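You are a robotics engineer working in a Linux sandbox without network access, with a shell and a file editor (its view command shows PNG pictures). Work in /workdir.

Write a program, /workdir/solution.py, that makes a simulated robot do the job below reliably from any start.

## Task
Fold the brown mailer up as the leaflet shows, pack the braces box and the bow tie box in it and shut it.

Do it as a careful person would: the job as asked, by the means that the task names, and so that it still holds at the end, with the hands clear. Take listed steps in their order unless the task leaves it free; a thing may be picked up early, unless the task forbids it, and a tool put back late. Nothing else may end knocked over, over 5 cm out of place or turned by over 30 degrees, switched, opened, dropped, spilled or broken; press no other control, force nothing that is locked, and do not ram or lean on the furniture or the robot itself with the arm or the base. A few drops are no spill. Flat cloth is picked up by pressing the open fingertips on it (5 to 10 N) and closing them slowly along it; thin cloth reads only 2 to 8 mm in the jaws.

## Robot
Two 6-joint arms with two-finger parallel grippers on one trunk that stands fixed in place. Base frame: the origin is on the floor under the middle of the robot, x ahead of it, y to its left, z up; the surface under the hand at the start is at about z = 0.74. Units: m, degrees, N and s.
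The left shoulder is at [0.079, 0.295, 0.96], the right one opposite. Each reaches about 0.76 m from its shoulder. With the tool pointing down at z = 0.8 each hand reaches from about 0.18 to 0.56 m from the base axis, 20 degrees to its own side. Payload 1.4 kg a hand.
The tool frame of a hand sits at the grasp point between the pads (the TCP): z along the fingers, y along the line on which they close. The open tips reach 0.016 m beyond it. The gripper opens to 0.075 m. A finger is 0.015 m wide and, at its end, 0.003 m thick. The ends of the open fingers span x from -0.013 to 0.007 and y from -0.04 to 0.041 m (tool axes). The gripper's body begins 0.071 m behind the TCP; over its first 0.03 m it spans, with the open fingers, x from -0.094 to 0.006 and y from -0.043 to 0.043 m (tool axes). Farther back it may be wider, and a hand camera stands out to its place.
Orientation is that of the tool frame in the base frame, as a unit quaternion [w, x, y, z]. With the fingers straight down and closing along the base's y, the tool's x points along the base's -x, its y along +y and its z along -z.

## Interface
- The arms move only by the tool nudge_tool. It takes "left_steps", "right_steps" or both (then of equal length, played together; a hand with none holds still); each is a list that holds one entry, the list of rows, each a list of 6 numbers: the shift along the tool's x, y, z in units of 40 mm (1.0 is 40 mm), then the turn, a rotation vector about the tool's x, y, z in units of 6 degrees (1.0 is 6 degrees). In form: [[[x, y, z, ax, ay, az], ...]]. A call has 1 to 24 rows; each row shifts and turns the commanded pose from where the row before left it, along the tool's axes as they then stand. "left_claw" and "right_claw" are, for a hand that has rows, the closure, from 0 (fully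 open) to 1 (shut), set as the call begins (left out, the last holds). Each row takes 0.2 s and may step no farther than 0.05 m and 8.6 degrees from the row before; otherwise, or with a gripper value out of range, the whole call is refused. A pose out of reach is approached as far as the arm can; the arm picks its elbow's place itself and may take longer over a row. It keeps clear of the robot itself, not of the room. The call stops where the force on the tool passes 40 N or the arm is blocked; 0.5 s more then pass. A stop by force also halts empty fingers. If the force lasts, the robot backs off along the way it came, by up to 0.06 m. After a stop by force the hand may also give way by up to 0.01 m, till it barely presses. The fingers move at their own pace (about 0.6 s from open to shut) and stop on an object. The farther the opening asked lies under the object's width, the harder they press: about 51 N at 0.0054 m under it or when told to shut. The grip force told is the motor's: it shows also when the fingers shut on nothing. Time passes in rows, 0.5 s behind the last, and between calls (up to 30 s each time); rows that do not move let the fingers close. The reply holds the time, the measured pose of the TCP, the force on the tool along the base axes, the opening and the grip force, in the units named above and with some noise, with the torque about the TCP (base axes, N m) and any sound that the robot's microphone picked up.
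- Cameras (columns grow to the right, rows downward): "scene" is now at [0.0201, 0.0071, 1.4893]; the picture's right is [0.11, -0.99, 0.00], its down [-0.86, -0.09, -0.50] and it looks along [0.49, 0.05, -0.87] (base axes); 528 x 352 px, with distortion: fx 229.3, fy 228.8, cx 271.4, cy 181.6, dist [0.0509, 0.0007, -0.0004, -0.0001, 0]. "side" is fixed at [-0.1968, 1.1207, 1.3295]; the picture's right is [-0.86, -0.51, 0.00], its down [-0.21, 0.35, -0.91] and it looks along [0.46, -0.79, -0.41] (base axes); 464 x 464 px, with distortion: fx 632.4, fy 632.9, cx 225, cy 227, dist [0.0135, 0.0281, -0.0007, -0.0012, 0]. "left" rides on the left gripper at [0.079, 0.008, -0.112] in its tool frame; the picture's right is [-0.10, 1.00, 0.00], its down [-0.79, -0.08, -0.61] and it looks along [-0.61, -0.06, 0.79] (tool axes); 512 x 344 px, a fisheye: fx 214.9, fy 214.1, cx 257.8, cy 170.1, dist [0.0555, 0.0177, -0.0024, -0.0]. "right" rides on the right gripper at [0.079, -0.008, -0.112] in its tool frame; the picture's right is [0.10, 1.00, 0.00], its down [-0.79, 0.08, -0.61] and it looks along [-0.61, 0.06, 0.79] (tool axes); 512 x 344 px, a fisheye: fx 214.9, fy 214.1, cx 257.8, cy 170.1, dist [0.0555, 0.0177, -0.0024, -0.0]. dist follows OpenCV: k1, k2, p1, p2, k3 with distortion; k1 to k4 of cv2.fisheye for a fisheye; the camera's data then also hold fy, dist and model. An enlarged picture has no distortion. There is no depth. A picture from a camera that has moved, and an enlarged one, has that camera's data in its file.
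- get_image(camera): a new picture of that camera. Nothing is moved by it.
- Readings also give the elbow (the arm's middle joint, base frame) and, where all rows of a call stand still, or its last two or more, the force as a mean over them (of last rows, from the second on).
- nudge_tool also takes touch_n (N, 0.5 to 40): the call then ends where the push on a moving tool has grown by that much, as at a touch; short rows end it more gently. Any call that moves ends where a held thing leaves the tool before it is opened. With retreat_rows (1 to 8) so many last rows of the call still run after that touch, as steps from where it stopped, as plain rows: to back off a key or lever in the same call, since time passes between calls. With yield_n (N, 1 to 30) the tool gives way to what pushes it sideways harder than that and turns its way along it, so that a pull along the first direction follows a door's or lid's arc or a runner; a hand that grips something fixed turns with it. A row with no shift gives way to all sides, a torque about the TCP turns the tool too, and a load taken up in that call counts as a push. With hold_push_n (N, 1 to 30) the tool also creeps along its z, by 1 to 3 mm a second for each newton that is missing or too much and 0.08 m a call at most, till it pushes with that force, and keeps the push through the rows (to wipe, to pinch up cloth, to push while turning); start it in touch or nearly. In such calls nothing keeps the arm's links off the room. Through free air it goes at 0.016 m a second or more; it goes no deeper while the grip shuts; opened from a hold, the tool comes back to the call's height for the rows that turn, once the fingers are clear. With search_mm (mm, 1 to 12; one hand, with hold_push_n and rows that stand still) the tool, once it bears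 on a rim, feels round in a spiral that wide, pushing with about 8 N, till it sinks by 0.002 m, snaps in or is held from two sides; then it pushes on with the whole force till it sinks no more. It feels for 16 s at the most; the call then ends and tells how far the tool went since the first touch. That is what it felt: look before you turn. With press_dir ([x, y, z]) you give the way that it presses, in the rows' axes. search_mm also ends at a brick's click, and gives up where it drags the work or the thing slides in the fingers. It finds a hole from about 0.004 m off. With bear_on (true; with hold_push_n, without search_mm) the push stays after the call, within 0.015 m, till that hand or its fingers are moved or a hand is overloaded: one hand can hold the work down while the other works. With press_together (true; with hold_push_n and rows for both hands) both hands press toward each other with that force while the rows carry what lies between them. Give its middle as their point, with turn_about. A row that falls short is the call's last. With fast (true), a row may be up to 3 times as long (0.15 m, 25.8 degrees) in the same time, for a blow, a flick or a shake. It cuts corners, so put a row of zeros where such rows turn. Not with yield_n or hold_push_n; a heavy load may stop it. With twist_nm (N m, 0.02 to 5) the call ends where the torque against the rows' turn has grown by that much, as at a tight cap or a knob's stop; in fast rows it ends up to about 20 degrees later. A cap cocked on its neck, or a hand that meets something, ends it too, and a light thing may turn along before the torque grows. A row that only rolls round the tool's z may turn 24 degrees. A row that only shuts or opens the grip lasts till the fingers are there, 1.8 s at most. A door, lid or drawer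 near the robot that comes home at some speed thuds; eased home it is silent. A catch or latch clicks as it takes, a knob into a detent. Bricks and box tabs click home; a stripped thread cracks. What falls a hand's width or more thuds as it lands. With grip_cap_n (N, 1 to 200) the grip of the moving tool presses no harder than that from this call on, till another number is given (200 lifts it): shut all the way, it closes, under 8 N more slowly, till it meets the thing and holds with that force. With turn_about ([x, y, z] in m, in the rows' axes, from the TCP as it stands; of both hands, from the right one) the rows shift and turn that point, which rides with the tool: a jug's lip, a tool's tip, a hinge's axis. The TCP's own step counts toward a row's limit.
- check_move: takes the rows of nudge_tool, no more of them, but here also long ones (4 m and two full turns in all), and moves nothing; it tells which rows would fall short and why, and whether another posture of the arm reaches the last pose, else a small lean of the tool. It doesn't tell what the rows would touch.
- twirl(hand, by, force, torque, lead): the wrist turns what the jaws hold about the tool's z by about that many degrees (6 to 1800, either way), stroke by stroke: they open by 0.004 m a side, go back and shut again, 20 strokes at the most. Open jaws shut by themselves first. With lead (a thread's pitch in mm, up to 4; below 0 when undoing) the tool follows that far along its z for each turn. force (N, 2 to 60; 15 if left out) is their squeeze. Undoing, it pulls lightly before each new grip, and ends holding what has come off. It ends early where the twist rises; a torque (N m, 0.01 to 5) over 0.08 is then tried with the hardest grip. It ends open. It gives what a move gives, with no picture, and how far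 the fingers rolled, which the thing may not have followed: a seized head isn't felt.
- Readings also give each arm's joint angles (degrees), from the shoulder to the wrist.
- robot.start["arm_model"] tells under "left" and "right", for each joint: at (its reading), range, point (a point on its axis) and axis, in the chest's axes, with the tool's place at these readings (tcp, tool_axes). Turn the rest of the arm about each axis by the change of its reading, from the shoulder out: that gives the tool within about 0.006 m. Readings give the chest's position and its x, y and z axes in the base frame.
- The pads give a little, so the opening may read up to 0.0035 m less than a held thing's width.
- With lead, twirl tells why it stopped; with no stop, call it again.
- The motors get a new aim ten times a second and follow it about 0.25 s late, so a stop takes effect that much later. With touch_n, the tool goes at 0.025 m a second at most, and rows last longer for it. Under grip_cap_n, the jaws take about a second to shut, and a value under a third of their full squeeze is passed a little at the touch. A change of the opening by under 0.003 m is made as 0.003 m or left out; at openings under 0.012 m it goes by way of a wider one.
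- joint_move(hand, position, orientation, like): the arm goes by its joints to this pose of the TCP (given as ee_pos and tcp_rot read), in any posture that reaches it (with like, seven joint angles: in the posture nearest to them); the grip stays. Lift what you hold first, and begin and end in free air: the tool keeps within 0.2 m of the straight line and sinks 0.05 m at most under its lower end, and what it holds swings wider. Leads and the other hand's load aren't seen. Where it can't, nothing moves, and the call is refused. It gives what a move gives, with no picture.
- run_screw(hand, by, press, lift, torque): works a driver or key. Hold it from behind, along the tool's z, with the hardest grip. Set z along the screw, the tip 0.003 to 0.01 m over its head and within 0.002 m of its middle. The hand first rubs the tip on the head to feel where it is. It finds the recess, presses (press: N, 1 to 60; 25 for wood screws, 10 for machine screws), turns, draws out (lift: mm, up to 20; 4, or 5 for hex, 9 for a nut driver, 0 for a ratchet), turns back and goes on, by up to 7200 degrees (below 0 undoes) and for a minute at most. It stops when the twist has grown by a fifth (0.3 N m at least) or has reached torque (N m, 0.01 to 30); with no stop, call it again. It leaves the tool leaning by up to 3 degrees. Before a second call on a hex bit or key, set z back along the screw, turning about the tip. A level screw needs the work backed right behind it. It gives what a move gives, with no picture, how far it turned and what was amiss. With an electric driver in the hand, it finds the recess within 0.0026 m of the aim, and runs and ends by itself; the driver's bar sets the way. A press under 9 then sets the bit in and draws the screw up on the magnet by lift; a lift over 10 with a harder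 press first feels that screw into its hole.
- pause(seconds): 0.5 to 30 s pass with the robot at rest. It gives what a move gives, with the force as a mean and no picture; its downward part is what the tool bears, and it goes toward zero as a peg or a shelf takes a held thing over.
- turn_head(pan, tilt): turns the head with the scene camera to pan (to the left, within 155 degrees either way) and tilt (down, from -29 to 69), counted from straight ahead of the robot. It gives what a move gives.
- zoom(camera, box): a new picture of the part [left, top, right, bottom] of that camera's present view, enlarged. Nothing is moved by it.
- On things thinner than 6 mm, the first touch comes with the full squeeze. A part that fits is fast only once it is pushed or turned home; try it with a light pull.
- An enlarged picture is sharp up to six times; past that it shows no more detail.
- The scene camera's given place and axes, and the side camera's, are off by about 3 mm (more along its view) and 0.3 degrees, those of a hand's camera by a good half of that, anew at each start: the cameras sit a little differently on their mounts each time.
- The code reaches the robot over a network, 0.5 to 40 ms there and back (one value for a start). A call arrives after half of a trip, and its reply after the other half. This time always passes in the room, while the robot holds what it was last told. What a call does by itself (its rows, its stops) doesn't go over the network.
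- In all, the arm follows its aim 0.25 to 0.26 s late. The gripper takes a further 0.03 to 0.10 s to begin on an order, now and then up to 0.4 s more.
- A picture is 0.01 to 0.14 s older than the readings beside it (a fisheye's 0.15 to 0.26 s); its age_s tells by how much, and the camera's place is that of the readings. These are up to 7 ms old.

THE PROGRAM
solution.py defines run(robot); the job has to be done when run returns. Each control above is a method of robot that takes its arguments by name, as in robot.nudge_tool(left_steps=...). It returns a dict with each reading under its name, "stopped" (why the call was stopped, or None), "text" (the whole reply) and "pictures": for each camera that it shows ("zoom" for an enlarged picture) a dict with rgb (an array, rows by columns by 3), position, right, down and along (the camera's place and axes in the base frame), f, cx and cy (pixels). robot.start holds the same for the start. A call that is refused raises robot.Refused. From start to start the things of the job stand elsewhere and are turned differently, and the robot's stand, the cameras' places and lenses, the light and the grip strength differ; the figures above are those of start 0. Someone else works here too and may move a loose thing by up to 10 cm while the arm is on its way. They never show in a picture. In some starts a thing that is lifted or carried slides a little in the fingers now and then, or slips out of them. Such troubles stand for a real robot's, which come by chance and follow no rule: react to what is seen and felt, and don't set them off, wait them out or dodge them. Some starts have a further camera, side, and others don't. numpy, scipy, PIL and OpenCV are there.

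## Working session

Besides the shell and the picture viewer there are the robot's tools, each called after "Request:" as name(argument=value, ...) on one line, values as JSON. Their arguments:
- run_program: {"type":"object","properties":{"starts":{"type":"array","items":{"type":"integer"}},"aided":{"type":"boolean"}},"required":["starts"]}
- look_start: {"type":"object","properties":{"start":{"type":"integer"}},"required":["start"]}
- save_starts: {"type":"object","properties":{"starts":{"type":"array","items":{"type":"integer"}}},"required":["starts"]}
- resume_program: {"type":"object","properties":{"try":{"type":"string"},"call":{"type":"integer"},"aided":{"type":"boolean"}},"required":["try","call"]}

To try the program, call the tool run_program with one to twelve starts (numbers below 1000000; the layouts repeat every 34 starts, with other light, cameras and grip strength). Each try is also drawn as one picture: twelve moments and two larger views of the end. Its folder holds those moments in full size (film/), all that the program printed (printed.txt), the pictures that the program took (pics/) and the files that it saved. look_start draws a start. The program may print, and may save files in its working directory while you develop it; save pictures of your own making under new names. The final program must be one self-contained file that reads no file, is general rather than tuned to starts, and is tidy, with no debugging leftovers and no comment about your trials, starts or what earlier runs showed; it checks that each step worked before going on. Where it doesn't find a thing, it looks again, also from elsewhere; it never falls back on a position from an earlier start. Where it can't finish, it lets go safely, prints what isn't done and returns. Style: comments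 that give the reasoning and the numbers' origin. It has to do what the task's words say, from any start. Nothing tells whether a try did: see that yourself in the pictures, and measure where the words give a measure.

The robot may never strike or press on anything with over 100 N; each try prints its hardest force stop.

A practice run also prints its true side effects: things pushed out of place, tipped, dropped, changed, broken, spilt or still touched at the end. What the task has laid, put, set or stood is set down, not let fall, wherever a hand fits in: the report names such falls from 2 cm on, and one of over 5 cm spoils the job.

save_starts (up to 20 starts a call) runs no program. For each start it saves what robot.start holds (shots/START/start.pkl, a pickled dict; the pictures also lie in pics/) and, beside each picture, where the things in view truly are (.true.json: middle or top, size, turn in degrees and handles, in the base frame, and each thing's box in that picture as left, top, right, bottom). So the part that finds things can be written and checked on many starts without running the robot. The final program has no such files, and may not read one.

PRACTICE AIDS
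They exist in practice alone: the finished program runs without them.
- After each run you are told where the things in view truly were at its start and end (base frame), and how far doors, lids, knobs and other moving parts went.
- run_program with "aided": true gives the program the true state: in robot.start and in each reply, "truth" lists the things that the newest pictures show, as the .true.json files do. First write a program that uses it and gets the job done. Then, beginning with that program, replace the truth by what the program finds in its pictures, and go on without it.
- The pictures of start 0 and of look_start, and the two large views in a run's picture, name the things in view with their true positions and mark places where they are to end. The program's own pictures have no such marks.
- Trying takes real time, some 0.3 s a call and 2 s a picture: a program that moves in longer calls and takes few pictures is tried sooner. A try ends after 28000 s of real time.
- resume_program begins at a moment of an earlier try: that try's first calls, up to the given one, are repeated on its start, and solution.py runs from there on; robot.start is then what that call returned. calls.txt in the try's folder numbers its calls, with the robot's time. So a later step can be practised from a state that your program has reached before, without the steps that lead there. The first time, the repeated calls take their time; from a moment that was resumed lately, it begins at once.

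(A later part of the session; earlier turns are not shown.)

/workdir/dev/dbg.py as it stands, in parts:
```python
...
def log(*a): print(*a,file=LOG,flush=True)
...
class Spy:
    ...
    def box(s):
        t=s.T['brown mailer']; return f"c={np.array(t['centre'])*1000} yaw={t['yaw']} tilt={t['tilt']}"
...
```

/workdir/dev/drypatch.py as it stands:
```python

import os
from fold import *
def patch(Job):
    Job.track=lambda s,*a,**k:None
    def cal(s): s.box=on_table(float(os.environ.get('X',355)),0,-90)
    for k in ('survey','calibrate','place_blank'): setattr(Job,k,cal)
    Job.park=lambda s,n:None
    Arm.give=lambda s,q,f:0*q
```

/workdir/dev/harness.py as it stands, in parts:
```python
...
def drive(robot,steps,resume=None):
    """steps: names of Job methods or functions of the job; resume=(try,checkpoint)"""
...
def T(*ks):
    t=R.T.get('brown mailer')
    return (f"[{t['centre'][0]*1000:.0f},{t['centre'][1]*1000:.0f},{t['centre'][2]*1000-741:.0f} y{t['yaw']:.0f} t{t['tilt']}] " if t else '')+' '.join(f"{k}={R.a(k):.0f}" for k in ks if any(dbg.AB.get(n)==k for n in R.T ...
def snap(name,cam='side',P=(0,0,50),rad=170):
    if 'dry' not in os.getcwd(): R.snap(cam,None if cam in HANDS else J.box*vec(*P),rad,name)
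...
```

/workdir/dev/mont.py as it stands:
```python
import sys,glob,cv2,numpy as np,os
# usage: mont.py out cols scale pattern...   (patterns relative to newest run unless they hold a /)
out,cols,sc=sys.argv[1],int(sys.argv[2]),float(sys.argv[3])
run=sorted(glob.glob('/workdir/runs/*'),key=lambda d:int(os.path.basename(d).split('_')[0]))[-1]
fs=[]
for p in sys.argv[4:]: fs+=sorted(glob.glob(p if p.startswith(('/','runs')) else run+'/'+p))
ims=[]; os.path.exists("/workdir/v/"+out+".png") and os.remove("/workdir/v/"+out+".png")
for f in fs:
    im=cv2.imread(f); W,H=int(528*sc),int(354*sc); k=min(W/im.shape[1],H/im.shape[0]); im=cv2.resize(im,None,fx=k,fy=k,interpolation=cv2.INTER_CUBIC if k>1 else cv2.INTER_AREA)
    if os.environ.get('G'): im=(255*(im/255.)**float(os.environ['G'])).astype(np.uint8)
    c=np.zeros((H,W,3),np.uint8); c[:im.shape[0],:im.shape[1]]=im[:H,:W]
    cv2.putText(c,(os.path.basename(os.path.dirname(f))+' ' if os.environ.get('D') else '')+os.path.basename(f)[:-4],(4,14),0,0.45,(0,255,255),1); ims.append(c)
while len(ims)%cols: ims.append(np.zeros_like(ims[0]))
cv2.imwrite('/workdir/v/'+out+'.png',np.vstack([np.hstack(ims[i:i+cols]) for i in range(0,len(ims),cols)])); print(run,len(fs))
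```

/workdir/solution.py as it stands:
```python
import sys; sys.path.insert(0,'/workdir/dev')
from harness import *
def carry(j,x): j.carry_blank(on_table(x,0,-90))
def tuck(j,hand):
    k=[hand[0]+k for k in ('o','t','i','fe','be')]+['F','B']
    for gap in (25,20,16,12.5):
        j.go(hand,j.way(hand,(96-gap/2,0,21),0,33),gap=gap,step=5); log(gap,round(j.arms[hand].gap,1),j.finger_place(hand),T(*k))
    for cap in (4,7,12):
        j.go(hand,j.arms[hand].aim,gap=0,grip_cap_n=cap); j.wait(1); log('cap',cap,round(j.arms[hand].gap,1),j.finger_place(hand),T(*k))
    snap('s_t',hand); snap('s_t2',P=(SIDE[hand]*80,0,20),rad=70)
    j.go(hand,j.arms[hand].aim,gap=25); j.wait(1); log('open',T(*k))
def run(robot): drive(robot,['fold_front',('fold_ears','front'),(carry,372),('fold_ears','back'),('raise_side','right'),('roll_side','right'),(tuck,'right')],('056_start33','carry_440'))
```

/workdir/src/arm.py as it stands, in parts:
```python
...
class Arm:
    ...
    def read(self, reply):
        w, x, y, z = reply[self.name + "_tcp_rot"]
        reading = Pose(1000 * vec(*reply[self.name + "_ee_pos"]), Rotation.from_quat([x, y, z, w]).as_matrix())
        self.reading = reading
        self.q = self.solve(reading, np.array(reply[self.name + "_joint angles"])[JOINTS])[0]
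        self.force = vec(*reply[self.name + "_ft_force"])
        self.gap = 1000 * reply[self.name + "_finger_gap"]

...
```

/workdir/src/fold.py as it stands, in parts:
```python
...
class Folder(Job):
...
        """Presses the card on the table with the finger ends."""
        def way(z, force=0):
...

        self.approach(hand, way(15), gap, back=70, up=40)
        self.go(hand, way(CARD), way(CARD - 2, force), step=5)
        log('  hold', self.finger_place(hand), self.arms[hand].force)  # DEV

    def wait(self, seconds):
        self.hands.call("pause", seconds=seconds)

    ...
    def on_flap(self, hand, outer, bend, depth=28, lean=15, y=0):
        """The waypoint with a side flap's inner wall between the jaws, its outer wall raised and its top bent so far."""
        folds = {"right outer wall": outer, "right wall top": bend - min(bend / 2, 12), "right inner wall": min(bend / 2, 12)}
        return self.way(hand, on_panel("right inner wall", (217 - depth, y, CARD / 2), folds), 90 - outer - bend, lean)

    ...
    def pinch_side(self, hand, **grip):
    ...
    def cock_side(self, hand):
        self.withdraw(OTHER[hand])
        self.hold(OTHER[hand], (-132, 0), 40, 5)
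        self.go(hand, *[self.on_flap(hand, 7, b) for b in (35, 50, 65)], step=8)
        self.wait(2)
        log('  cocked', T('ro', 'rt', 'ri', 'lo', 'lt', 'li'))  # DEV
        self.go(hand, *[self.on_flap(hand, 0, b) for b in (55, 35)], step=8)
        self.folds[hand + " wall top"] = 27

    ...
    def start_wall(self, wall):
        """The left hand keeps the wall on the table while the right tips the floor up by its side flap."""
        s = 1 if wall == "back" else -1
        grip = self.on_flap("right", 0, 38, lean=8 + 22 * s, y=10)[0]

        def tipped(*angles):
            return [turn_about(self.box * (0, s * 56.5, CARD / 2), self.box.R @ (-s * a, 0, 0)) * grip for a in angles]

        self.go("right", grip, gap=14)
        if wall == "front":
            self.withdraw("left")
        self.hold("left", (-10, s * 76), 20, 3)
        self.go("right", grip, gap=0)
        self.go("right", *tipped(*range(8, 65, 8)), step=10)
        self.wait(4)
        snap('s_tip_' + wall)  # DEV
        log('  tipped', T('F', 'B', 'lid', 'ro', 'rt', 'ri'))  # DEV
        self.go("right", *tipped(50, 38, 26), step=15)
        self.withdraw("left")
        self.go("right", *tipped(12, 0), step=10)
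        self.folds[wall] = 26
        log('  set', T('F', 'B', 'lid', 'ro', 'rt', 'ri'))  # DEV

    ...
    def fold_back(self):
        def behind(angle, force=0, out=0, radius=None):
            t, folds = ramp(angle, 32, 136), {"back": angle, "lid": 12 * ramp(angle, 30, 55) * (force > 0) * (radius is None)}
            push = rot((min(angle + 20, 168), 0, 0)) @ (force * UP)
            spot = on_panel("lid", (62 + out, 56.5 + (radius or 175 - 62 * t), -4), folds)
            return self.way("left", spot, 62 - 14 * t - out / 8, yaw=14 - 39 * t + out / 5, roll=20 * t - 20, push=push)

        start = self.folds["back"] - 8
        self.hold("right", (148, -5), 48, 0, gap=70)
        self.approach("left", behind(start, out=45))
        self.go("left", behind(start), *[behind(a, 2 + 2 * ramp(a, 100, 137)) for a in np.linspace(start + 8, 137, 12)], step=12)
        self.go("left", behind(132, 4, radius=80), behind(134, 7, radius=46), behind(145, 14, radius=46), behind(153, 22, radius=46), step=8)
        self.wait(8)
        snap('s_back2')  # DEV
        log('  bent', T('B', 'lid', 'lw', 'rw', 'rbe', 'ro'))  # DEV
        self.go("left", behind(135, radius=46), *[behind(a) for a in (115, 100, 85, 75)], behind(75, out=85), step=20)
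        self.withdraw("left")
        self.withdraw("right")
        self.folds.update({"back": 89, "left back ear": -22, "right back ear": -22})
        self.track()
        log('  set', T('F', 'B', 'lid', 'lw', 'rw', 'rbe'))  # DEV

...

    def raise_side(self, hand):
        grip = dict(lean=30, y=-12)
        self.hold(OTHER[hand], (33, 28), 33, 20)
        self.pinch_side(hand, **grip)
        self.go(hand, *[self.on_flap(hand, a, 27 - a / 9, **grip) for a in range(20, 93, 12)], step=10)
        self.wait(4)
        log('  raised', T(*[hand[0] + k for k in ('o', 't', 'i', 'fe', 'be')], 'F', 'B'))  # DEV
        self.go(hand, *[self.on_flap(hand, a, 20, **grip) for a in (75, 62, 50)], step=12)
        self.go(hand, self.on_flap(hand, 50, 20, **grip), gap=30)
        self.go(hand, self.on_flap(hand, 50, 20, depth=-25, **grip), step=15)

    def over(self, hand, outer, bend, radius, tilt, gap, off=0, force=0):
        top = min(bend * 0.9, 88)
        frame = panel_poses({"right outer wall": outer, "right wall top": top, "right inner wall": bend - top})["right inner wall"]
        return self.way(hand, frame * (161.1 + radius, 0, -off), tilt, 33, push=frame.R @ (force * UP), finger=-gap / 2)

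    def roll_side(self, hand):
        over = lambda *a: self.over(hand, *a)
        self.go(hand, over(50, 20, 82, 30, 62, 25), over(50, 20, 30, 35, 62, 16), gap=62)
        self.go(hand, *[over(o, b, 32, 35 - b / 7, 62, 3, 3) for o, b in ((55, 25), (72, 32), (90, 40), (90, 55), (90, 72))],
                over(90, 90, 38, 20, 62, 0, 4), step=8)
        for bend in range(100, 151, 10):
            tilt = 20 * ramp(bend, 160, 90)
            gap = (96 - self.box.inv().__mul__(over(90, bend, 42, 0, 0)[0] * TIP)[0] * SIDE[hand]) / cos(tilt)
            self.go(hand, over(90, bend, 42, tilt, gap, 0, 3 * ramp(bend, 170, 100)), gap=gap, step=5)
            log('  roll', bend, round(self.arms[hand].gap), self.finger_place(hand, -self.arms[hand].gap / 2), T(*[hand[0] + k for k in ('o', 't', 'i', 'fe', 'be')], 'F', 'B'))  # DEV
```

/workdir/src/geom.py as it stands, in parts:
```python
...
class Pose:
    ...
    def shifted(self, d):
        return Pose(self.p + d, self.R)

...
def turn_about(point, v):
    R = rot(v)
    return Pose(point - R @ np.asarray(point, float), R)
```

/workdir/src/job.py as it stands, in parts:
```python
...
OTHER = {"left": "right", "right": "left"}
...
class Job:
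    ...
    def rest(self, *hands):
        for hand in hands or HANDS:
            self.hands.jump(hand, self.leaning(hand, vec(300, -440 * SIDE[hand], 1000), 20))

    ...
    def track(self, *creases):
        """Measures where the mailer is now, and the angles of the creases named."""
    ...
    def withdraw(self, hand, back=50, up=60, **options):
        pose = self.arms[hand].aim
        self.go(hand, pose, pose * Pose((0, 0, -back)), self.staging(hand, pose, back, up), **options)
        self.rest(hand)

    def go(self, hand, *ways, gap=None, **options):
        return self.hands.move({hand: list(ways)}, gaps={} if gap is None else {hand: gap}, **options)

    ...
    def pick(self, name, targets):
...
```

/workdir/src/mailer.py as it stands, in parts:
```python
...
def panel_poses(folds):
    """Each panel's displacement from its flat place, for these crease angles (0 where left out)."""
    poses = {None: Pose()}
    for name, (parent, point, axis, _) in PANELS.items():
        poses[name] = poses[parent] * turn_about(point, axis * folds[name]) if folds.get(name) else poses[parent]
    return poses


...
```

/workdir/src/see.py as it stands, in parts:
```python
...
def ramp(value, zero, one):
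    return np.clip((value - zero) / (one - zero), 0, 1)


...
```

```bash
cd /workdir && sed -i 's/self.approach(hand, way(15), gap, back=70, up=40)/self.approach(hand, way(15), gap, back=110, up=20)/' src/fold.py && python3 - <<'E'
s=open('/workdir/src/fold.py').read()
s=s.replace('''    def wait(self, seconds):''','''    def release(self, hand):
        self.withdraw(hand, back=120, up=20)

    def wait(self, seconds):''')
s=s.replace('self.withdraw(OTHER[hand])','self.release(OTHER[hand])').replace('''        self.withdraw("right")
''','''        self.release("right")
''')
s=s.replace('''            self.withdraw("left")
        self.hold("left", (-10''','''            self.release("left")
        self.hold("left", (-10''').replace('''step=15)
        self.withdraw("left")
        self.go("right", *tipped(12''','''step=15)
        self.release("left")
        self.go("right", *tipped(12''')
open('/workdir/src/fold.py','w').write(s)
E
CM=4 python3 dev/dry.py 33 2>&1 | tail -50
```

```text
fold_front:154 {'hands': 25}
fold_front:155/withdraw:141 {'hands': 25}
fold_ears:197/fold_ear:172 {'@left front ear/finger': 1}
fold_ears:197/fold_ear:172 {'@right front ear/finger': 3}
fold_ears:197/fold_ear:171/approach:137 {'ljoint': 3}
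raise_side:209 {'hands': 24}
 {'@right front ear/finger': 3}
dry ok
```

Request:
resume_program(try="056_start33", call=163, aided=true)

```text
start 33: the program ran to its end; ended at 504 s after 133 calls; force stops 0; side effects: wj mailer is still touched; picture: runs/058_start33/film.png
truly, at the start (base frame, m): brown mailer middle [0.35, -0.066, 0.741], turned -94.0 degrees; braces box middle [0.349, -0.449, 0.749], turned 81.0 degrees; brown mailer inside top [0.354, -0.066, 0.743], turned -94.0 degrees; bow tie box middle [0.418, 0.261, 0.749], turned -157.0 degrees; brown mailer right inner wall middle [0.336, -0.256, 0.741], turned to 0.0 degrees (shut 90.0, open 0.0); brown mailer left wall top middle [0.362, 0.092, 0.741], turned to 0.0 degrees (shut 90.0, open 0.0); brown mailer left outer wall middle [0.359, 0.058, 0.741], turned to -0.0 degrees (shut 90.0, open 0.0); brown mailer left front ear middle [0.273, 0.055, 0.741], turned to -0.0 degrees (shut 90.0, open 0.0); brown mailer right wall top middle [0.338, -0.223, 0.741], turned to 0.0 degrees (shut 90.0, open 0.0); brown mailer left inner wall middle [0.364, 0.125, 0.741], turned to 0.0 degrees (shut 90.0, open 0.0); brown mailer right outer wall middle [0.341, -0.189, 0.741], turned to -0.0 degrees (shut 90.0, open 0.0); brown mailer right back ear middle [0.427, -0.187, 0.741], turned to 0.0 degrees (shut 90.0, open 0.0); brown mailer left back ear middle [0.444, 0.042, 0.741], turned to 0.0 degrees (shut 90.0, open 0.0); brown mailer right front ear middle [0.256, -0.174, 0.741], turned to -0.0 degrees (shut 90.0, open 0.0); brown mailer front wall middle [0.263, -0.059, 0.741], turned to -0.0 degrees (shut 90.0, open 0.0); brown mailer back wall middle [0.437, -0.072, 0.741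], turned to -0.0 degrees (shut 90.0, open 0.0)
truly, at the end (base frame, m): brown mailer middle [0.371, 0.008, 0.741], turned -90.0 degrees; braces box middle [0.349, -0.449, 0.749], turned 81.0 degrees; bow tie box middle [0.419, 0.371, 0.749], turned -179.0 degrees; brown mailer right inner wall middle [0.371, -0.078, 0.774], turned to 98.2 degrees (shut 90.0, open 0.0); brown mailer right outer wall middle [0.371, -0.085, 0.772], turned to 89.6 degrees (shut 90.0, open 0.0); brown mailer right front ear middle [0.339, -0.082, 0.772], turned to 89.5 degrees (shut 90.0, open 0.0); brown mailer right wall top middle [0.371, -0.082, 0.803], turned to 81.0 degrees (shut 90.0, open 0.0); brown mailer right back ear middle [0.404, -0.082, 0.772], turned to 89.5 degrees (shut 90.0, open 0.0); brown mailer back wall middle [0.429, 0.008, 0.772], turned to 88.0 degrees (shut 90.0, open 0.0); brown mailer left back ear middle [0.404, 0.101, 0.772], turned to 83.4 degrees (shut 90.0, open 0.0); brown mailer left front ear middle [0.338, 0.099, 0.772], turned to 86.9 degrees (shut 90.0, open 0.0); brown mailer left outer wall middle [0.371, 0.132, 0.742], turned to 0.3 degrees (shut 90.0, open 0.0); brown mailer front wall middle [0.314, 0.008, 0.772], turned to 87.9 degrees (shut 90.0, open 0.0); brown mailer right lid wing middle [0.431, -0.096, 0.858], turned to 0.2 degrees (shut 90.0, open 0.0); brown mailer lid middle [0.431, 0.008, 0.857], turned to 0.7 degrees (shut 90.0, open 0.0); brown mailer left wall top middle [0.371, 0.166, 0.742], turned to -0.1 degrees (shut 90.0, open 0.0)
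truly, parts that move: brown mailer right inner wall turns from 90 (shut) to 0 (open) degrees: 0 at the start, -1.4 to 99.7 on the way, 98.2 at the end; brown mailer left wall top turns from 90 (shut) to 0 (open) degrees: 0 at the start, -0.1 to 0 on the way, -0.1 at the end; brown mailer left outer wall turns from 90 (shut) to 0 (open) degrees: -0 at the start, -0 to 0.5 on the way, 0.3 at the end; brown mailer left front ear turns from 90 (shut) to 0 (open) degrees: -0 at the start, -21.9 to 147.7 on the way, 86.9 at the end; brown mailer right wall top turns from 90 (shut) to 0 (open) degrees: 0 at the start, 0 to 98.5 on the way, 81 at the end; brown mailer left inner wall turns from 90 (shut) to 0 (open) degrees: 0 at the start, 0 to 0 on the way, 0 at the end; brown mailer right outer wall turns from 90 (shut) to 0 (open) degrees: -0 at the start, -0 to 90.4 on the way, 89.6 at the end; brown mailer right back ear turns from 90 (shut) to 0 (open) degrees: 0 at the start, -24.8 to 140.9 on the way, 89.5 at the end
```

```bash
cd /workdir && dev/L; G=0.7 python3 dev/mont.py m 3 0.9 's_earsb*' 's_t*'
```

```text
  hold [13.3 15.8 -7.7] [-0.6 -0.4 25. ]
  bent [438,6,0 y-90 t0] F=147 lfe=-22 rfe=-28
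  track [446.7   2.3 -90.5] [439,6,0 y-90 t0] 
  set [439,6,0 y-90 t0] F=87 B=90 lid=1 lfe=-10 rfe=-13
== fold_front call 180 t 279
  hold [26.6 22.1 -8.2] [-1.3  0.4 25.1]
  bent [439,6,0 y-90 t0] lfe=148 F=78 B=90
  hold [24.7 23.9 -6.1] [-0.2  0.6 26.1]
  bent [440,6,0 y-90 t0] rfe=146 F=77 B=90
  pushed [440,6,0 y-90 t0] F=92 B=90
  track [448.4   2.5 -90.5] [441,6,0 y-90 t0] 
  set [441,6,0 y-90 t0] F=87 B=89 lfe=87 rfe=86 lbe=-24 rbe=-25 lw=0 rw=0
== fold_ears_front call 214 t 357
  pinched 2.1 [442,12,2 y-90 t1] ro=2 rt=30 ri=1 lo=0 lt=-0 li=0
  track [373.4   6.5 -90.2] [367,9,1 y-90 t0] 
== carry_372 call 226 t 371
  hold [26.  24.2 -6. ] [ 1.3  1.  25.3]
  bent [367,9,0 y-90 t0] lbe=142 F=87 B=77
  hold [26.6 24.2 -5.2] [-2.3 -0.5 25.5]
  bent [367,9,0 y-90 t0] rbe=141 F=87 B=74
  pushed [367,9,0 y-90 t0] F=87 B=92
  track [373.7   6.8 -90.5] [367,9,0 y-90 t0] 
  set [367,9,0 y-90 t0] F=87 B=92 lfe=87 rfe=86 lbe=84 rbe=83 lw=0 rw=0
== fold_ears_back call 260 t 449
  hold [40.7 20.9 -6.5] [-0.6 -0.4 25.2]
  pinched 2.1 [368,9,0 y-90 t0] ro=6 rt=32 ri=-1 lo=0 lt=-0 li=0
   >> 269 None ['the right forearm leant on something, up to 12 N']
   >> 270 None ['the right forearm leant on something, up to 11 N']
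  raised [369,9,1 y-89 t1] ro=87 rt=22 ri=-1 rfe=89 rbe=89 F=87 B=87
   >> 271 None ['the left forearm leant on something, up to 9 N']
== raise_side_right call 273 t 476
  roll 100 53 [49.5 -3.2 53.9] [369,9,0 y-90 t0] ro=90 rt=96 ri=9 rfe=90 rbe=90 F=87 B=86
  roll 110 50 [49.  -1.8 48.5] [369,9,0 y-90 t0] ro=90 rt=98 ri=13 rfe=90 rbe=90 F=87 B=86
  roll 120 47 [50.6 -0.3 43. ] [369,9,0 y-90 t0] ro=90 rt=98 ri=20 rfe=90 rbe=90 F=87 B=86
  roll 130 43 [57.3  0.3 35.6] [369,9,0 y-90 t0] ro=90 rt=98 ri=36 rfe=90 rbe=90 F=87 B=86
  roll 140 38 [57.9  1.  32.7] [369,9,0 y-90 t0] ro=90 rt=98 ri=39 rfe=90 rbe=90 F=87 B=86
  roll 150 32 [65.   1.3 28.7] [369,9,0 y-90 t0] ro=90 rt=98 ri=51 rfe=90 rbe=90 F=87 B=86
== roll_side_right call 281 t 489
25 23.5 [83.2  1.9 23.5] [369,9,0 y-90 t0] ro=90 rt=98 ri=62 rfe=90 rbe=90 F=87 B=86
20 21.7 [83.5  2.2 23.7] [369,9,0 y-90 t0] ro=90 rt=91 ri=70 rfe=90 rbe=90 F=87 B=86
16 16.9 [86.   2.4 23.6] [369,9,0 y-90 t0] ro=90 rt=77 ri=92 rfe=90 rbe=90 F=87 B=86
   >> 285 stopped in row 1 (right hand): the held thing left the tool; the commanded pose is now the measured one ['stopped in row 1 (right hand): the held thing left the tool; the commanded pose is now the measured one'
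12.5 13.0 [90.6  0.7 21.1] [371,8,0 y-90 t0] ro=90 rt=80 ri=99 rfe=90 rbe=90 F=86 B=86
   >> 287 None ['heard: click, click']
cap 4 9.2 [91.2  0.5 21.1] [371,8,0 y-90 t0] ro=90 rt=81 ri=100 rfe=90 rbe=90 F=88 B=88
cap 7 9.2 [91.2  0.5 21.1] [371,8,0 y-90 t0] ro=90 rt=81 ri=100 rfe=90 rbe=90 F=88 B=88
cap 12 9.2 [91.1  0.5 21.1] [371,8,0 y-90 t0] ro=90 rt=81 ri=100 rfe=90 rbe=90 F=88 B=88
open [371,8,0 y-90 t0] ro=90 rt=81 ri=98 rfe=90 rbe=90 F=88 B=88
== tuck_right call 296 t 504
/workdir/runs/058_start33 3
```

```bash
cd /workdir && python3 - <<'E'
s=open('src/fold.py').read()
i=s.index('    def raise_side')
s=s[:i]+'''    def raise_side(self, hand):
        grip = dict(lean=30, y=-12)
        self.hold(OTHER[hand], (28, 28), 32, 20)
        self.pinch_side(hand, **grip)
        self.go(hand, *[self.on_flap(hand, a, 30 - a / 4.5, **grip) for a in range(20, 81, 12)], step=10)
        self.wait(4)
        log('  raised', T(*[hand[0] + k for k in ('o', 't', 'i', 'fe', 'be')], 'F', 'B'))  # DEV
        bend = self.folds.get(hand + " wall top", 0)
        self.go(hand, *[self.on_flap(hand, a, bend, **grip) for a in (60, 42)], step=12)
        self.go(hand, self.arms[hand].aim, gap=20)
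        self.go(hand, self.on_flap(hand, 42, bend, depth=-25, **grip), step=15)
        log('  let go', T(*[hand[0] + k for k in ('o', 't', 'i', 'fe', 'be')], 'F', 'B'))  # DEV
        self.folds[hand + " outer wall"] = 42

    def roll_side(self, hand):
        def spot(outer, bend, radius, off=0):
            top = min(bend * 0.9, 92)
            frame = panel_poses({"right outer wall": outer, "right wall top": top, "right inner wall": bend - top})["right inner wall"]
            return frame * (161.1 + radius, 0, -off), frame.R @ UP

        def over(outer, bend, radius, gap, off=0, force=0):
            point, inward = spot(outer, bend, radius, off)
            tilt = np.interp(outer + bend, (40, 80, 180, 250), (56, 33, 20, 0))
            return self.way(hand, point, tilt, 33, push=force * inward, finger=-gap / 2)

        outer, bend = self.folds[hand + " outer wall"], self.folds.get(hand + " wall top", 0)
        self.go(hand, over(outer, bend, 84, 20, 26), over(outer, bend, 32, 20, 18), over(55, 28, 32, 20, 3, 3), gap=20, step=12)
        self.go(hand, *[over(o, b, 32, 62, 3, 3) for o, b in ((72, 34), (90, 40), (90, 55), (90, 72))], over(90, 90, 38, 62, 0, 4),
                gap=62, step=8)
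        for bend in (100, 112, 124, 136, 148, 160):
            gap = 97 - spot(90, bend, 42)[0][0]
            self.go(hand, over(90, bend, 42, gap, 0, 3 * ramp(bend, 170, 100)), gap=gap, step=5)
        log('  rolled', T(*[hand[0] + k for k in ('o', 't', 'i', 'fe', 'be')], 'F', 'B'))  # DEV
        self.go(hand, self.on_side_wall(hand), gap=0, grip_cap_n=6, step=2)
        self.wait(1)
        log('  squeezed', self.arms[hand].gap, T(*[hand[0] + k for k in ('o', 't', 'i', 'fe', 'be')], 'F', 'B'))  # DEV
        self.go(hand, self.arms[hand].aim, gap=24)
        self.withdraw(hand)
        self.release(OTHER[hand])
        self.folds.update({f"{hand} {name}": 90 for name in ("outer wall", "wall top", "inner wall", "front ear", "back ear")})
        self.track()
        log('  set', T(*[hand[0] + k for k in ('o', 't', 'i', 'fe', 'be')], 'F', 'B'))  # DEV

    def on_side_wall(self, hand):
        return self.way(hand, (90, 0, 21), 0, 33)

    def pack(self, name, height):
        hand, grasp, place = self.pick(name, [(self.box * Pose((0, 3, height)), 80)])
        over = turn_about(place.p, self.box.R @ (4, 0, 0)) * place * grasp
        side = np.sign((self.box.inv() * self.goods[name].p)[0])

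        def at(x, y, z):
            return over.shifted(self.box.R @ (x, y, z - height))

        self.go(hand, self.arms[hand].aim.shifted(16 * UP), at(230 * side, -40, 20), at(230 * side, -40, 82), at(0, -40, 82), at(0, 0, 82),
                step=20, carrying=True)
        self.go(hand, at(0, 0, height + 10), (at(0, 0, height + 1), -2 * UP), step=6, carrying=True)
        log('  down', self.arms[hand].gap, T(), R.T[name]['centre'], R.T[name]['tilt'])  # DEV
        snap('s_pack%d' % height)  # DEV
        self.go(hand, self.arms[hand].aim, gap=GOODS[name][1] + 7)
        self.go(hand, at(0, 0, 80), at(0, -40, 100), at(200 * side, -40, 110), step=15)
        self.rest(hand)
        log('  packed', T(), R.T[name]['centre'], R.T[name]['tilt'], R.T[name]['yaw'])  # DEV
'''
open('src/fold.py','w').write(s)
E
cat >> dev/drypatch.py <<'E'
    Job.find_goods=lambda s,*a:True
    Job.holds=lambda s,*a:True
    Job.hand_view=lambda s,h:type('S',(),{'cam':None})
E
cat > solution.py <<'E'
import sys; sys.path.insert(0,'/workdir/dev')
from harness import *
def run(robot): drive(robot,[('raise_side','right'),('roll_side','right'),('raise_side','left'),('roll_side','left'),('pack','braces box',3),('pack','bow tie box',21)],('058_start33','fold_ears_back'))
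E
CM=4 python3 dev/dry.py 33 2>&1 | tail -50
```

```text
roll_side:232 {'@right inner wall/finger': 1}
roll_side:236 {'hands': 24}
roll_side:238 {'@right front ear/finger': 3}
raise_side:208/pinch_side:55/scoop_side:46 {'@left wing/finger': 3}
roll_side:231 {'@left inner wall/finger': 4}
roll_side:238 {'@left front ear/finger': 3}
STOPPED pack_bracesbox_3 the right hand cannot reach there [-18.  25. 123.  41. 102. 122.] 0.0 ['pack:259', 'go:145']
dry ok
```

```bash
cd /workdir; ls; wc -l src/*.py dev/*.py; cat solution.py; cat src/fold.py
```

```text
dev
geo.py
pics
runs
shots
solution.py
src
start0
v
   179 src/arm.py
   267 src/fold.py
    85 src/geom.py
   306 src/job.py
    72 src/mailer.py
   210 src/see.py
    30 dev/a.py
    21 dev/b.py
   159 dev/base.py
    45 dev/body.py
    26 dev/c.py
    27 dev/c1.py
    36 dev/c2.py
    12 dev/c3.py
    35 dev/c4.py
    22 dev/c5.py
    76 dev/dbg.py
    63 dev/dry.py
    12 dev/drypatch.py
    39 dev/ev.py
    30 dev/harness.py
    18 dev/k1.py
    14 dev/mont.py
    28 dev/t1.py
    10 dev/t2.py
     9 dev/t3.py
    13 dev/top.py
    66 dev/vis.py
  1910 total
import sys; sys.path.insert(0,'/workdir/dev')
from harness import *
def run(robot): drive(robot,[('raise_side','right'),('roll_side','right'),('raise_side','left'),('roll_side','left'),('pack','braces box',3),('pack','bow tie box',21)],('058_start33','fold_ears_back'))
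from job import *
# ---
def on_panel(panel, point, folds):
    """Where a point of the flat blank's right half lies at these crease angles."""
    return panel_poses(folds)[panel] * point


class Folder(Job):
    def hold(self, hand, point, tilt, lean, roll=92, gap=0, force=28):
        """Presses the card on the table with the finger ends."""
        def way(z, force=0):
            return self.way(hand, (*point, z), tilt, lean, roll=roll, push=-force * UP)

        self.approach(hand, way(15), gap, back=110, up=20)
        self.go(hand, way(CARD), way(CARD - 2, force), step=5)
        log('  hold', self.finger_place(hand), self.arms[hand].force)  # DEV

    def release(self, hand):
        self.withdraw(hand, back=120, up=20)

    def wait(self, seconds):
        self.hands.call("pause", seconds=seconds)

    def finger_place(self, hand, finger=0):
        """Where the finger ends are in the mailer's frame, mirrored for the left hand; finger as in way."""
        s = SIDE[hand]
        return self.box.inv() * (self.arms[hand].pose * (TIP - (0, s * finger, 0))) * (s, 1, 1)

    def on_flap(self, hand, outer, bend, depth=28, lean=15, y=0):
        """The waypoint with a side flap's inner wall between the jaws, its outer wall raised and its top bent so far."""
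        folds = {"right outer wall": outer, "right wall top": bend - min(bend / 2, 12), "right inner wall": min(bend / 2, 12)}
        return self.way(hand, on_panel("right inner wall", (217 - depth, y, CARD / 2), folds), 90 - outer - bend, lean)

    def scoop_side(self, hand):
        """Gets the edge of a side flap that lies flat between the jaws."""
        def edge(out, z, tilt=8, push=0, down=0):
            return self.way(hand, origin + (out, 0, z), tilt, 15 * ramp(tilt, 10, 55), push=(-push, 0, -down), finger=30)

        origin = vec(217, 0, 0)
        self.approach(hand, edge(12, 15), gap=60)
        self.go(hand, edge(12, -6), step=4)
        origin[2] = self.finger_place(hand, 30)[2]
        for lift in range(2):
            self.go(hand, edge(8, 0, down=1.5), edge(-3, 0, push=4, down=1.5), step=2)
            origin[0] = self.finger_place(hand, 30)[0]
            self.go(hand, edge(0, 0, push=4.5), edge(-2, 26, 3, 4), step=3)
            log('  lifted', origin, T('ro', 'rt', 'ri', 'lo', 'lt', 'li'))  # DEV
            if not lift:
                self.go(hand, edge(0, 3, push=3), edge(8, 0), step=3)
        self.go(hand, edge(-4, 26, 30, 4), edge(-11, 26, 45, 2), edge(-28, 22, 55), step=4, turn=4)

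    def pinch_side(self, hand, **grip):
        name = hand + " wall top"
        if self.folds.get(name, 0) < 5:
            self.scoop_side(hand)
        else:
            self.approach(hand, self.way(hand, (232, 0, 4), 55, 15, finger=30), gap=60)
            self.go(hand, self.way(hand, (189, 0, 4), 55, 15, finger=30), step=8)
        self.go(hand, self.on_flap(hand, 8, 27, **grip), gap=14, step=8)
        self.go(hand, self.on_flap(hand, 8, 27, **grip), gap=0, grip_cap_n=200)
        log('  pinched', self.arms[hand].gap, T('ro', 'rt', 'ri', 'lo', 'lt', 'li'))  # DEV

    def cock_side(self, hand):
        self.release(OTHER[hand])
        self.hold(OTHER[hand], (-132, 0), 40, 5)
        self.go(hand, *[self.on_flap(hand, 7, b) for b in (35, 50, 65)], step=8)
        self.wait(2)
        log('  cocked', T('ro', 'rt', 'ri', 'lo', 'lt', 'li'))  # DEV
        self.go(hand, *[self.on_flap(hand, 0, b) for b in (55, 35)], step=8)
        self.folds[hand + " wall top"] = 27

    def let_go_side(self, hand):
        self.go(hand, self.arms[hand].aim, gap=10)
        self.go(hand, self.on_flap(hand, 0, 30))
        self.go(hand, self.on_flap(hand, 0, 30), gap=24)
        self.withdraw(hand)

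    def start_wall(self, wall):
        """The left hand keeps the wall on the table while the right tips the floor up by its side flap."""
        s = 1 if wall == "back" else -1
        grip = self.on_flap("right", 0, 38, lean=8 + 22 * s, y=10)[0]

        def tipped(*angles):
            return [turn_about(self.box * (0, s * 56.5, CARD / 2), self.box.R @ (-s * a, 0, 0)) * grip for a in angles]

        self.go("right", grip, gap=14)
        if wall == "front":
            self.release("left")
        self.hold("left", (-10, s * 76), 20, 3)
        self.go("right", grip, gap=0)
        self.go("right", *tipped(*range(8, 65, 8)), step=10)
        self.wait(4)
        snap('s_tip_' + wall)  # DEV
        log('  tipped', T('F', 'B', 'lid', 'ro', 'rt', 'ri'))  # DEV
        self.go("right", *tipped(50, 38, 26), step=15)
        self.release("left")
        self.go("right", *tipped(12, 0), step=10)
        self.folds[wall] = 26
        log('  set', T('F', 'B', 'lid', 'ro', 'rt', 'ri'))  # DEV

    def start_walls(self):
        self.hold("left", (25, 5), 20, 3)
        self.pinch_side("right")
        self.cock_side("right")
        self.start_wall("front")
        self.start_wall("back")
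        self.let_go_side("right")
        log('  free', T('F', 'B'))  # DEV

    def carry_blank(self, goal):
        self.pinch_side("right")
        grip = self.on_flap("right", 0, 35)[0]
        end = goal * self.box.inv() * grip
        self.go("right", grip.shifted(4 * UP), end.shifted(4 * UP), end, step=10, turn=2)
        self.box = goal
        self.let_go_side("right")
        self.track()

    def fold_back(self):
        def behind(angle, force=0, out=0, radius=None):
            t, folds = ramp(angle, 32, 136), {"back": angle, "lid": 12 * ramp(angle, 30, 55) * (force > 0) * (radius is None)}
            push = rot((min(angle + 20, 168), 0, 0)) @ (force * UP)
            spot = on_panel("lid", (62 + out, 56.5 + (radius or 175 - 62 * t), -4), folds)
            return self.way("left", spot, 62 - 14 * t - out / 8, yaw=14 - 39 * t + out / 5, roll=20 * t - 20, push=push)

        start = self.folds["back"] - 8
        self.hold("right", (148, -5), 48, 0, gap=70)
        self.approach("left", behind(start, out=45))
        self.go("left", behind(start), *[behind(a, 2 + 2 * ramp(a, 100, 137)) for a in np.linspace(start + 8, 137, 12)], step=12)
        self.go("left", behind(132, 4, radius=80), behind(134, 7, radius=46), behind(145, 14, radius=46), behind(153, 22, radius=46), step=8)
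        self.wait(8)
        snap('s_back2')  # DEV
        log('  bent', T('B', 'lid', 'lw', 'rw', 'rbe', 'ro'))  # DEV
        self.go("left", behind(135, radius=46), *[behind(a) for a in (115, 100, 85, 75)], behind(75, out=85), step=20)
        self.withdraw("left")
        self.release("right")
        self.folds.update({"back": 89, "left back ear": -22, "right back ear": -22})
        self.track()
        log('  set', T('F', 'B', 'lid', 'lw', 'rw', 'rbe'))  # DEV

    def fold_front(self):
        def behind(angle, force=0, radius=46):
            t = ramp(angle, 30, 137)
            spot = on_panel("front", (64, -56.5 - radius, -3), {"front": angle})
            return self.way("left", spot, 42 + 19 * t, yaw=55 - 25 * t, roll=140 - 135 * t, push=rot((-angle - 15, 0, 0)) @ (force * UP))

        self.hold("right", (8, 25), 22, 16, 105)
        self.approach("left", behind(8, radius=62), back=20, up=80)
        self.go("left", behind(8, radius=50), *[behind(a, 5 * ramp(a, 10, 40) + 2 * ramp(a, 100, 137)) for a in np.linspace(15, 137, 12)],
                behind(145, 14), behind(153, 22), step=6)
        self.wait(8)
        snap('s_front')  # DEV
        log('  bent', T('F', 'lfe', 'rfe'))  # DEV
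        self.go("left", *[behind(a) for a in (135, 115, 95, 78)], step=15)
        self.withdraw("left", back=10, up=80)
        self.release("right")
        self.folds.update({"front": 89, "left front ear": -22, "right front ear": -22})
        self.track()
        snap('s_front2')  # DEV
        log('  set', T('F', 'B', 'lid', 'lfe', 'rfe'))  # DEV

    def fold_ear(self, hand, wall):
        ear, s = f"right {wall} ear", 1 if wall == "back" else -1
        first, last = {"front": ((41, 80, 12), (60, 10, 19)), "back": ((52, -20, 20), (57, 32, 0))}[wall]

        def behind(angle, force=0, out=0):
            frame = panel_poses({wall: self.folds[wall] + force, ear: angle})[ear]
            tilt, yaw, roll = first + (vec(*last) - first) * ramp(angle, 0, 135)
            return self.way(hand, frame * (89.8 + 37, s * (56.5 + 17), -3) + (out, 0, 0), tilt, 0, yaw, roll, frame.R @ (force * UP))

        self.approach(hand, behind(-45, out=32), back=25, up=50)
        self.go(hand, behind(-45), *[behind(a, 3.5 * ramp(a, -20, 10)) for a in np.linspace(-20, 142, 11)], step=8)
        self.wait(7)
        log('  bent', T(hand[0] + wall[0] + 'e', 'F', 'B'))  # DEV
        self.go(hand, *[behind(a) for a in (115, 90, 65)], step=12)
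        self.withdraw(hand, back=40, up=50)
        self.folds[f"{hand} {wall} ear"], self.folds[wall] = 84, 81

    def straighten(self, hand, wall):
        """Pushing an ear past square has leant its wall outward, where the crease's friction keeps it."""
        s, stance, back = {"front": (-1, (48, 0, 85, 30), 20), "back": (1, (68, 0, -10, 10), 60)}[wall]

        def behind(angle, out=0, force=0):
            frame = panel_poses({wall: angle})[wall]
            return self.way(hand, frame * (76 + out, s * (56.5 + 41), -5), *stance, frame.R @ (force * UP))

        self.approach(hand, behind(60, 25), back=back, up=55 - back / 2)
        self.go(hand, behind(60), behind(80, 0, 1), behind(95, 0, 3), step=6)
        log('  pushed', T('F', 'B'))  # DEV
        self.go(hand, behind(70), behind(70, 25), step=12)
        self.withdraw(hand, back=back, up=55 - back / 2)
        self.folds[wall] = 89

    def fold_ears(self, wall):
        for hand in HANDS:
            self.hold(OTHER[hand], (20, 32), 14, 24)
            self.fold_ear(hand, wall)
            if hand == "right":
                self.straighten(hand, wall)
            self.release(OTHER[hand])
        self.track()
        snap('s_ears' + wall)  # DEV
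        log('  set', T('F', 'B', 'lfe', 'rfe', 'lbe', 'rbe', 'lw', 'rw'))  # DEV

    def raise_side(self, hand):
        grip = dict(lean=30, y=-12)
        self.hold(OTHER[hand], (28, 28), 32, 20)
        self.pinch_side(hand, **grip)
        self.go(hand, *[self.on_flap(hand, a, 30 - a / 4.5, **grip) for a in range(20, 81, 12)], step=10)
        self.wait(4)
        log('  raised', T(*[hand[0] + k for k in ('o', 't', 'i', 'fe', 'be')], 'F', 'B'))  # DEV
        bend = self.folds.get(hand + " wall top", 0)
        self.go(hand, *[self.on_flap(hand, a, bend, **grip) for a in (60, 42)], step=12)
        self.go(hand, self.arms[hand].aim, gap=20)
        self.go(hand, self.on_flap(hand, 42, bend, depth=-25, **grip), step=15)
        log('  let go', T(*[hand[0] + k for k in ('o', 't', 'i', 'fe', 'be')], 'F', 'B'))  # DEV
        self.folds[hand + " outer wall"] = 42

    def roll_side(self, hand):
        def spot(outer, bend, radius, off=0):
            top = min(bend * 0.9, 92)
            frame = panel_poses({"right outer wall": outer, "right wall top": top, "right inner wall": bend - top})["right inner wall"]
            return frame * (161.1 + radius, 0, -off), frame.R @ UP

        def over(outer, bend, radius, gap, off=0, force=0):
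            point, inward = spot(outer, bend, radius, off)
            tilt = np.interp(outer + bend, (40, 80, 180, 250), (56, 33, 20, 0))
            return self.way(hand, point, tilt, 33, push=force * inward, finger=-gap / 2)

        outer, bend = self.folds[hand + " outer wall"], self.folds.get(hand + " wall top", 0)
        self.go(hand, over(outer, bend, 84, 20, 26), over(outer, bend, 32, 20, 18), over(55, 28, 32, 20, 3, 3), gap=20, step=12)
        self.go(hand, *[over(o, b, 32, 62, 3, 3) for o, b in ((72, 34), (90, 40), (90, 55), (90, 72))], over(90, 90, 38, 62, 0, 4),
                gap=62, step=8)
        for bend in (100, 112, 124, 136, 148, 160):
            gap = 97 - spot(90, bend, 42)[0][0]
            self.go(hand, over(90, bend, 42, gap, 0, 3 * ramp(bend, 170, 100)), gap=gap, step=5)
        log('  rolled', T(*[hand[0] + k for k in ('o', 't', 'i', 'fe', 'be')], 'F', 'B'))  # DEV
        self.go(hand, self.on_side_wall(hand), gap=0, grip_cap_n=6, step=2)
        self.wait(1)
        log('  squeezed', self.arms[hand].gap, T(*[hand[0] + k for k in ('o', 't', 'i', 'fe', 'be')], 'F', 'B'))  # DEV
        self.go(hand, self.arms[hand].aim, gap=24)
        self.withdraw(hand)
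        self.release(OTHER[hand])
        self.folds.update({f"{hand} {name}": 90 for name in ("outer wall", "wall top", "inner wall", "front ear", "back ear")})
        self.track()
        log('  set', T(*[hand[0] + k for k in ('o', 't', 'i', 'fe', 'be')], 'F', 'B'))  # DEV

    def on_side_wall(self, hand):
        return self.way(hand, (90, 0, 21), 0, 33)

    def pack(self, name, height):
        hand, grasp, place = self.pick(name, [(self.box * Pose((0, 3, height)), 80)])
        over = turn_about(place.p, self.box.R @ (4, 0, 0)) * place * grasp
        side = np.sign((self.box.inv() * self.goods[name].p)[0])

        def at(x, y, z):
            return over.shifted(self.box.R @ (x, y, z - height))

        self.go(hand, self.arms[hand].aim.shifted(16 * UP), at(230 * side, -40, 20), at(230 * side, -40, 82), at(0, -40, 82), at(0, 0, 82),
                step=20, carrying=True)
        self.go(hand, at(0, 0, height + 10), (at(0, 0, height + 1), -2 * UP), step=6, carrying=True)
        log('  down', self.arms[hand].gap, T(), R.T[name]['centre'], R.T[name]['tilt'])  # DEV
        snap('s_pack%d' % height)  # DEV
        self.go(hand, self.arms[hand].aim, gap=GOODS[name][1] + 7)
        self.go(hand, at(0, 0, 80), at(0, -40, 100), at(200 * side, -40, 110), step=15)
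        self.rest(hand)
        log('  packed', T(), R.T[name]['centre'], R.T[name]['tilt'], R.T[name]['yaw'])  # DEV
```

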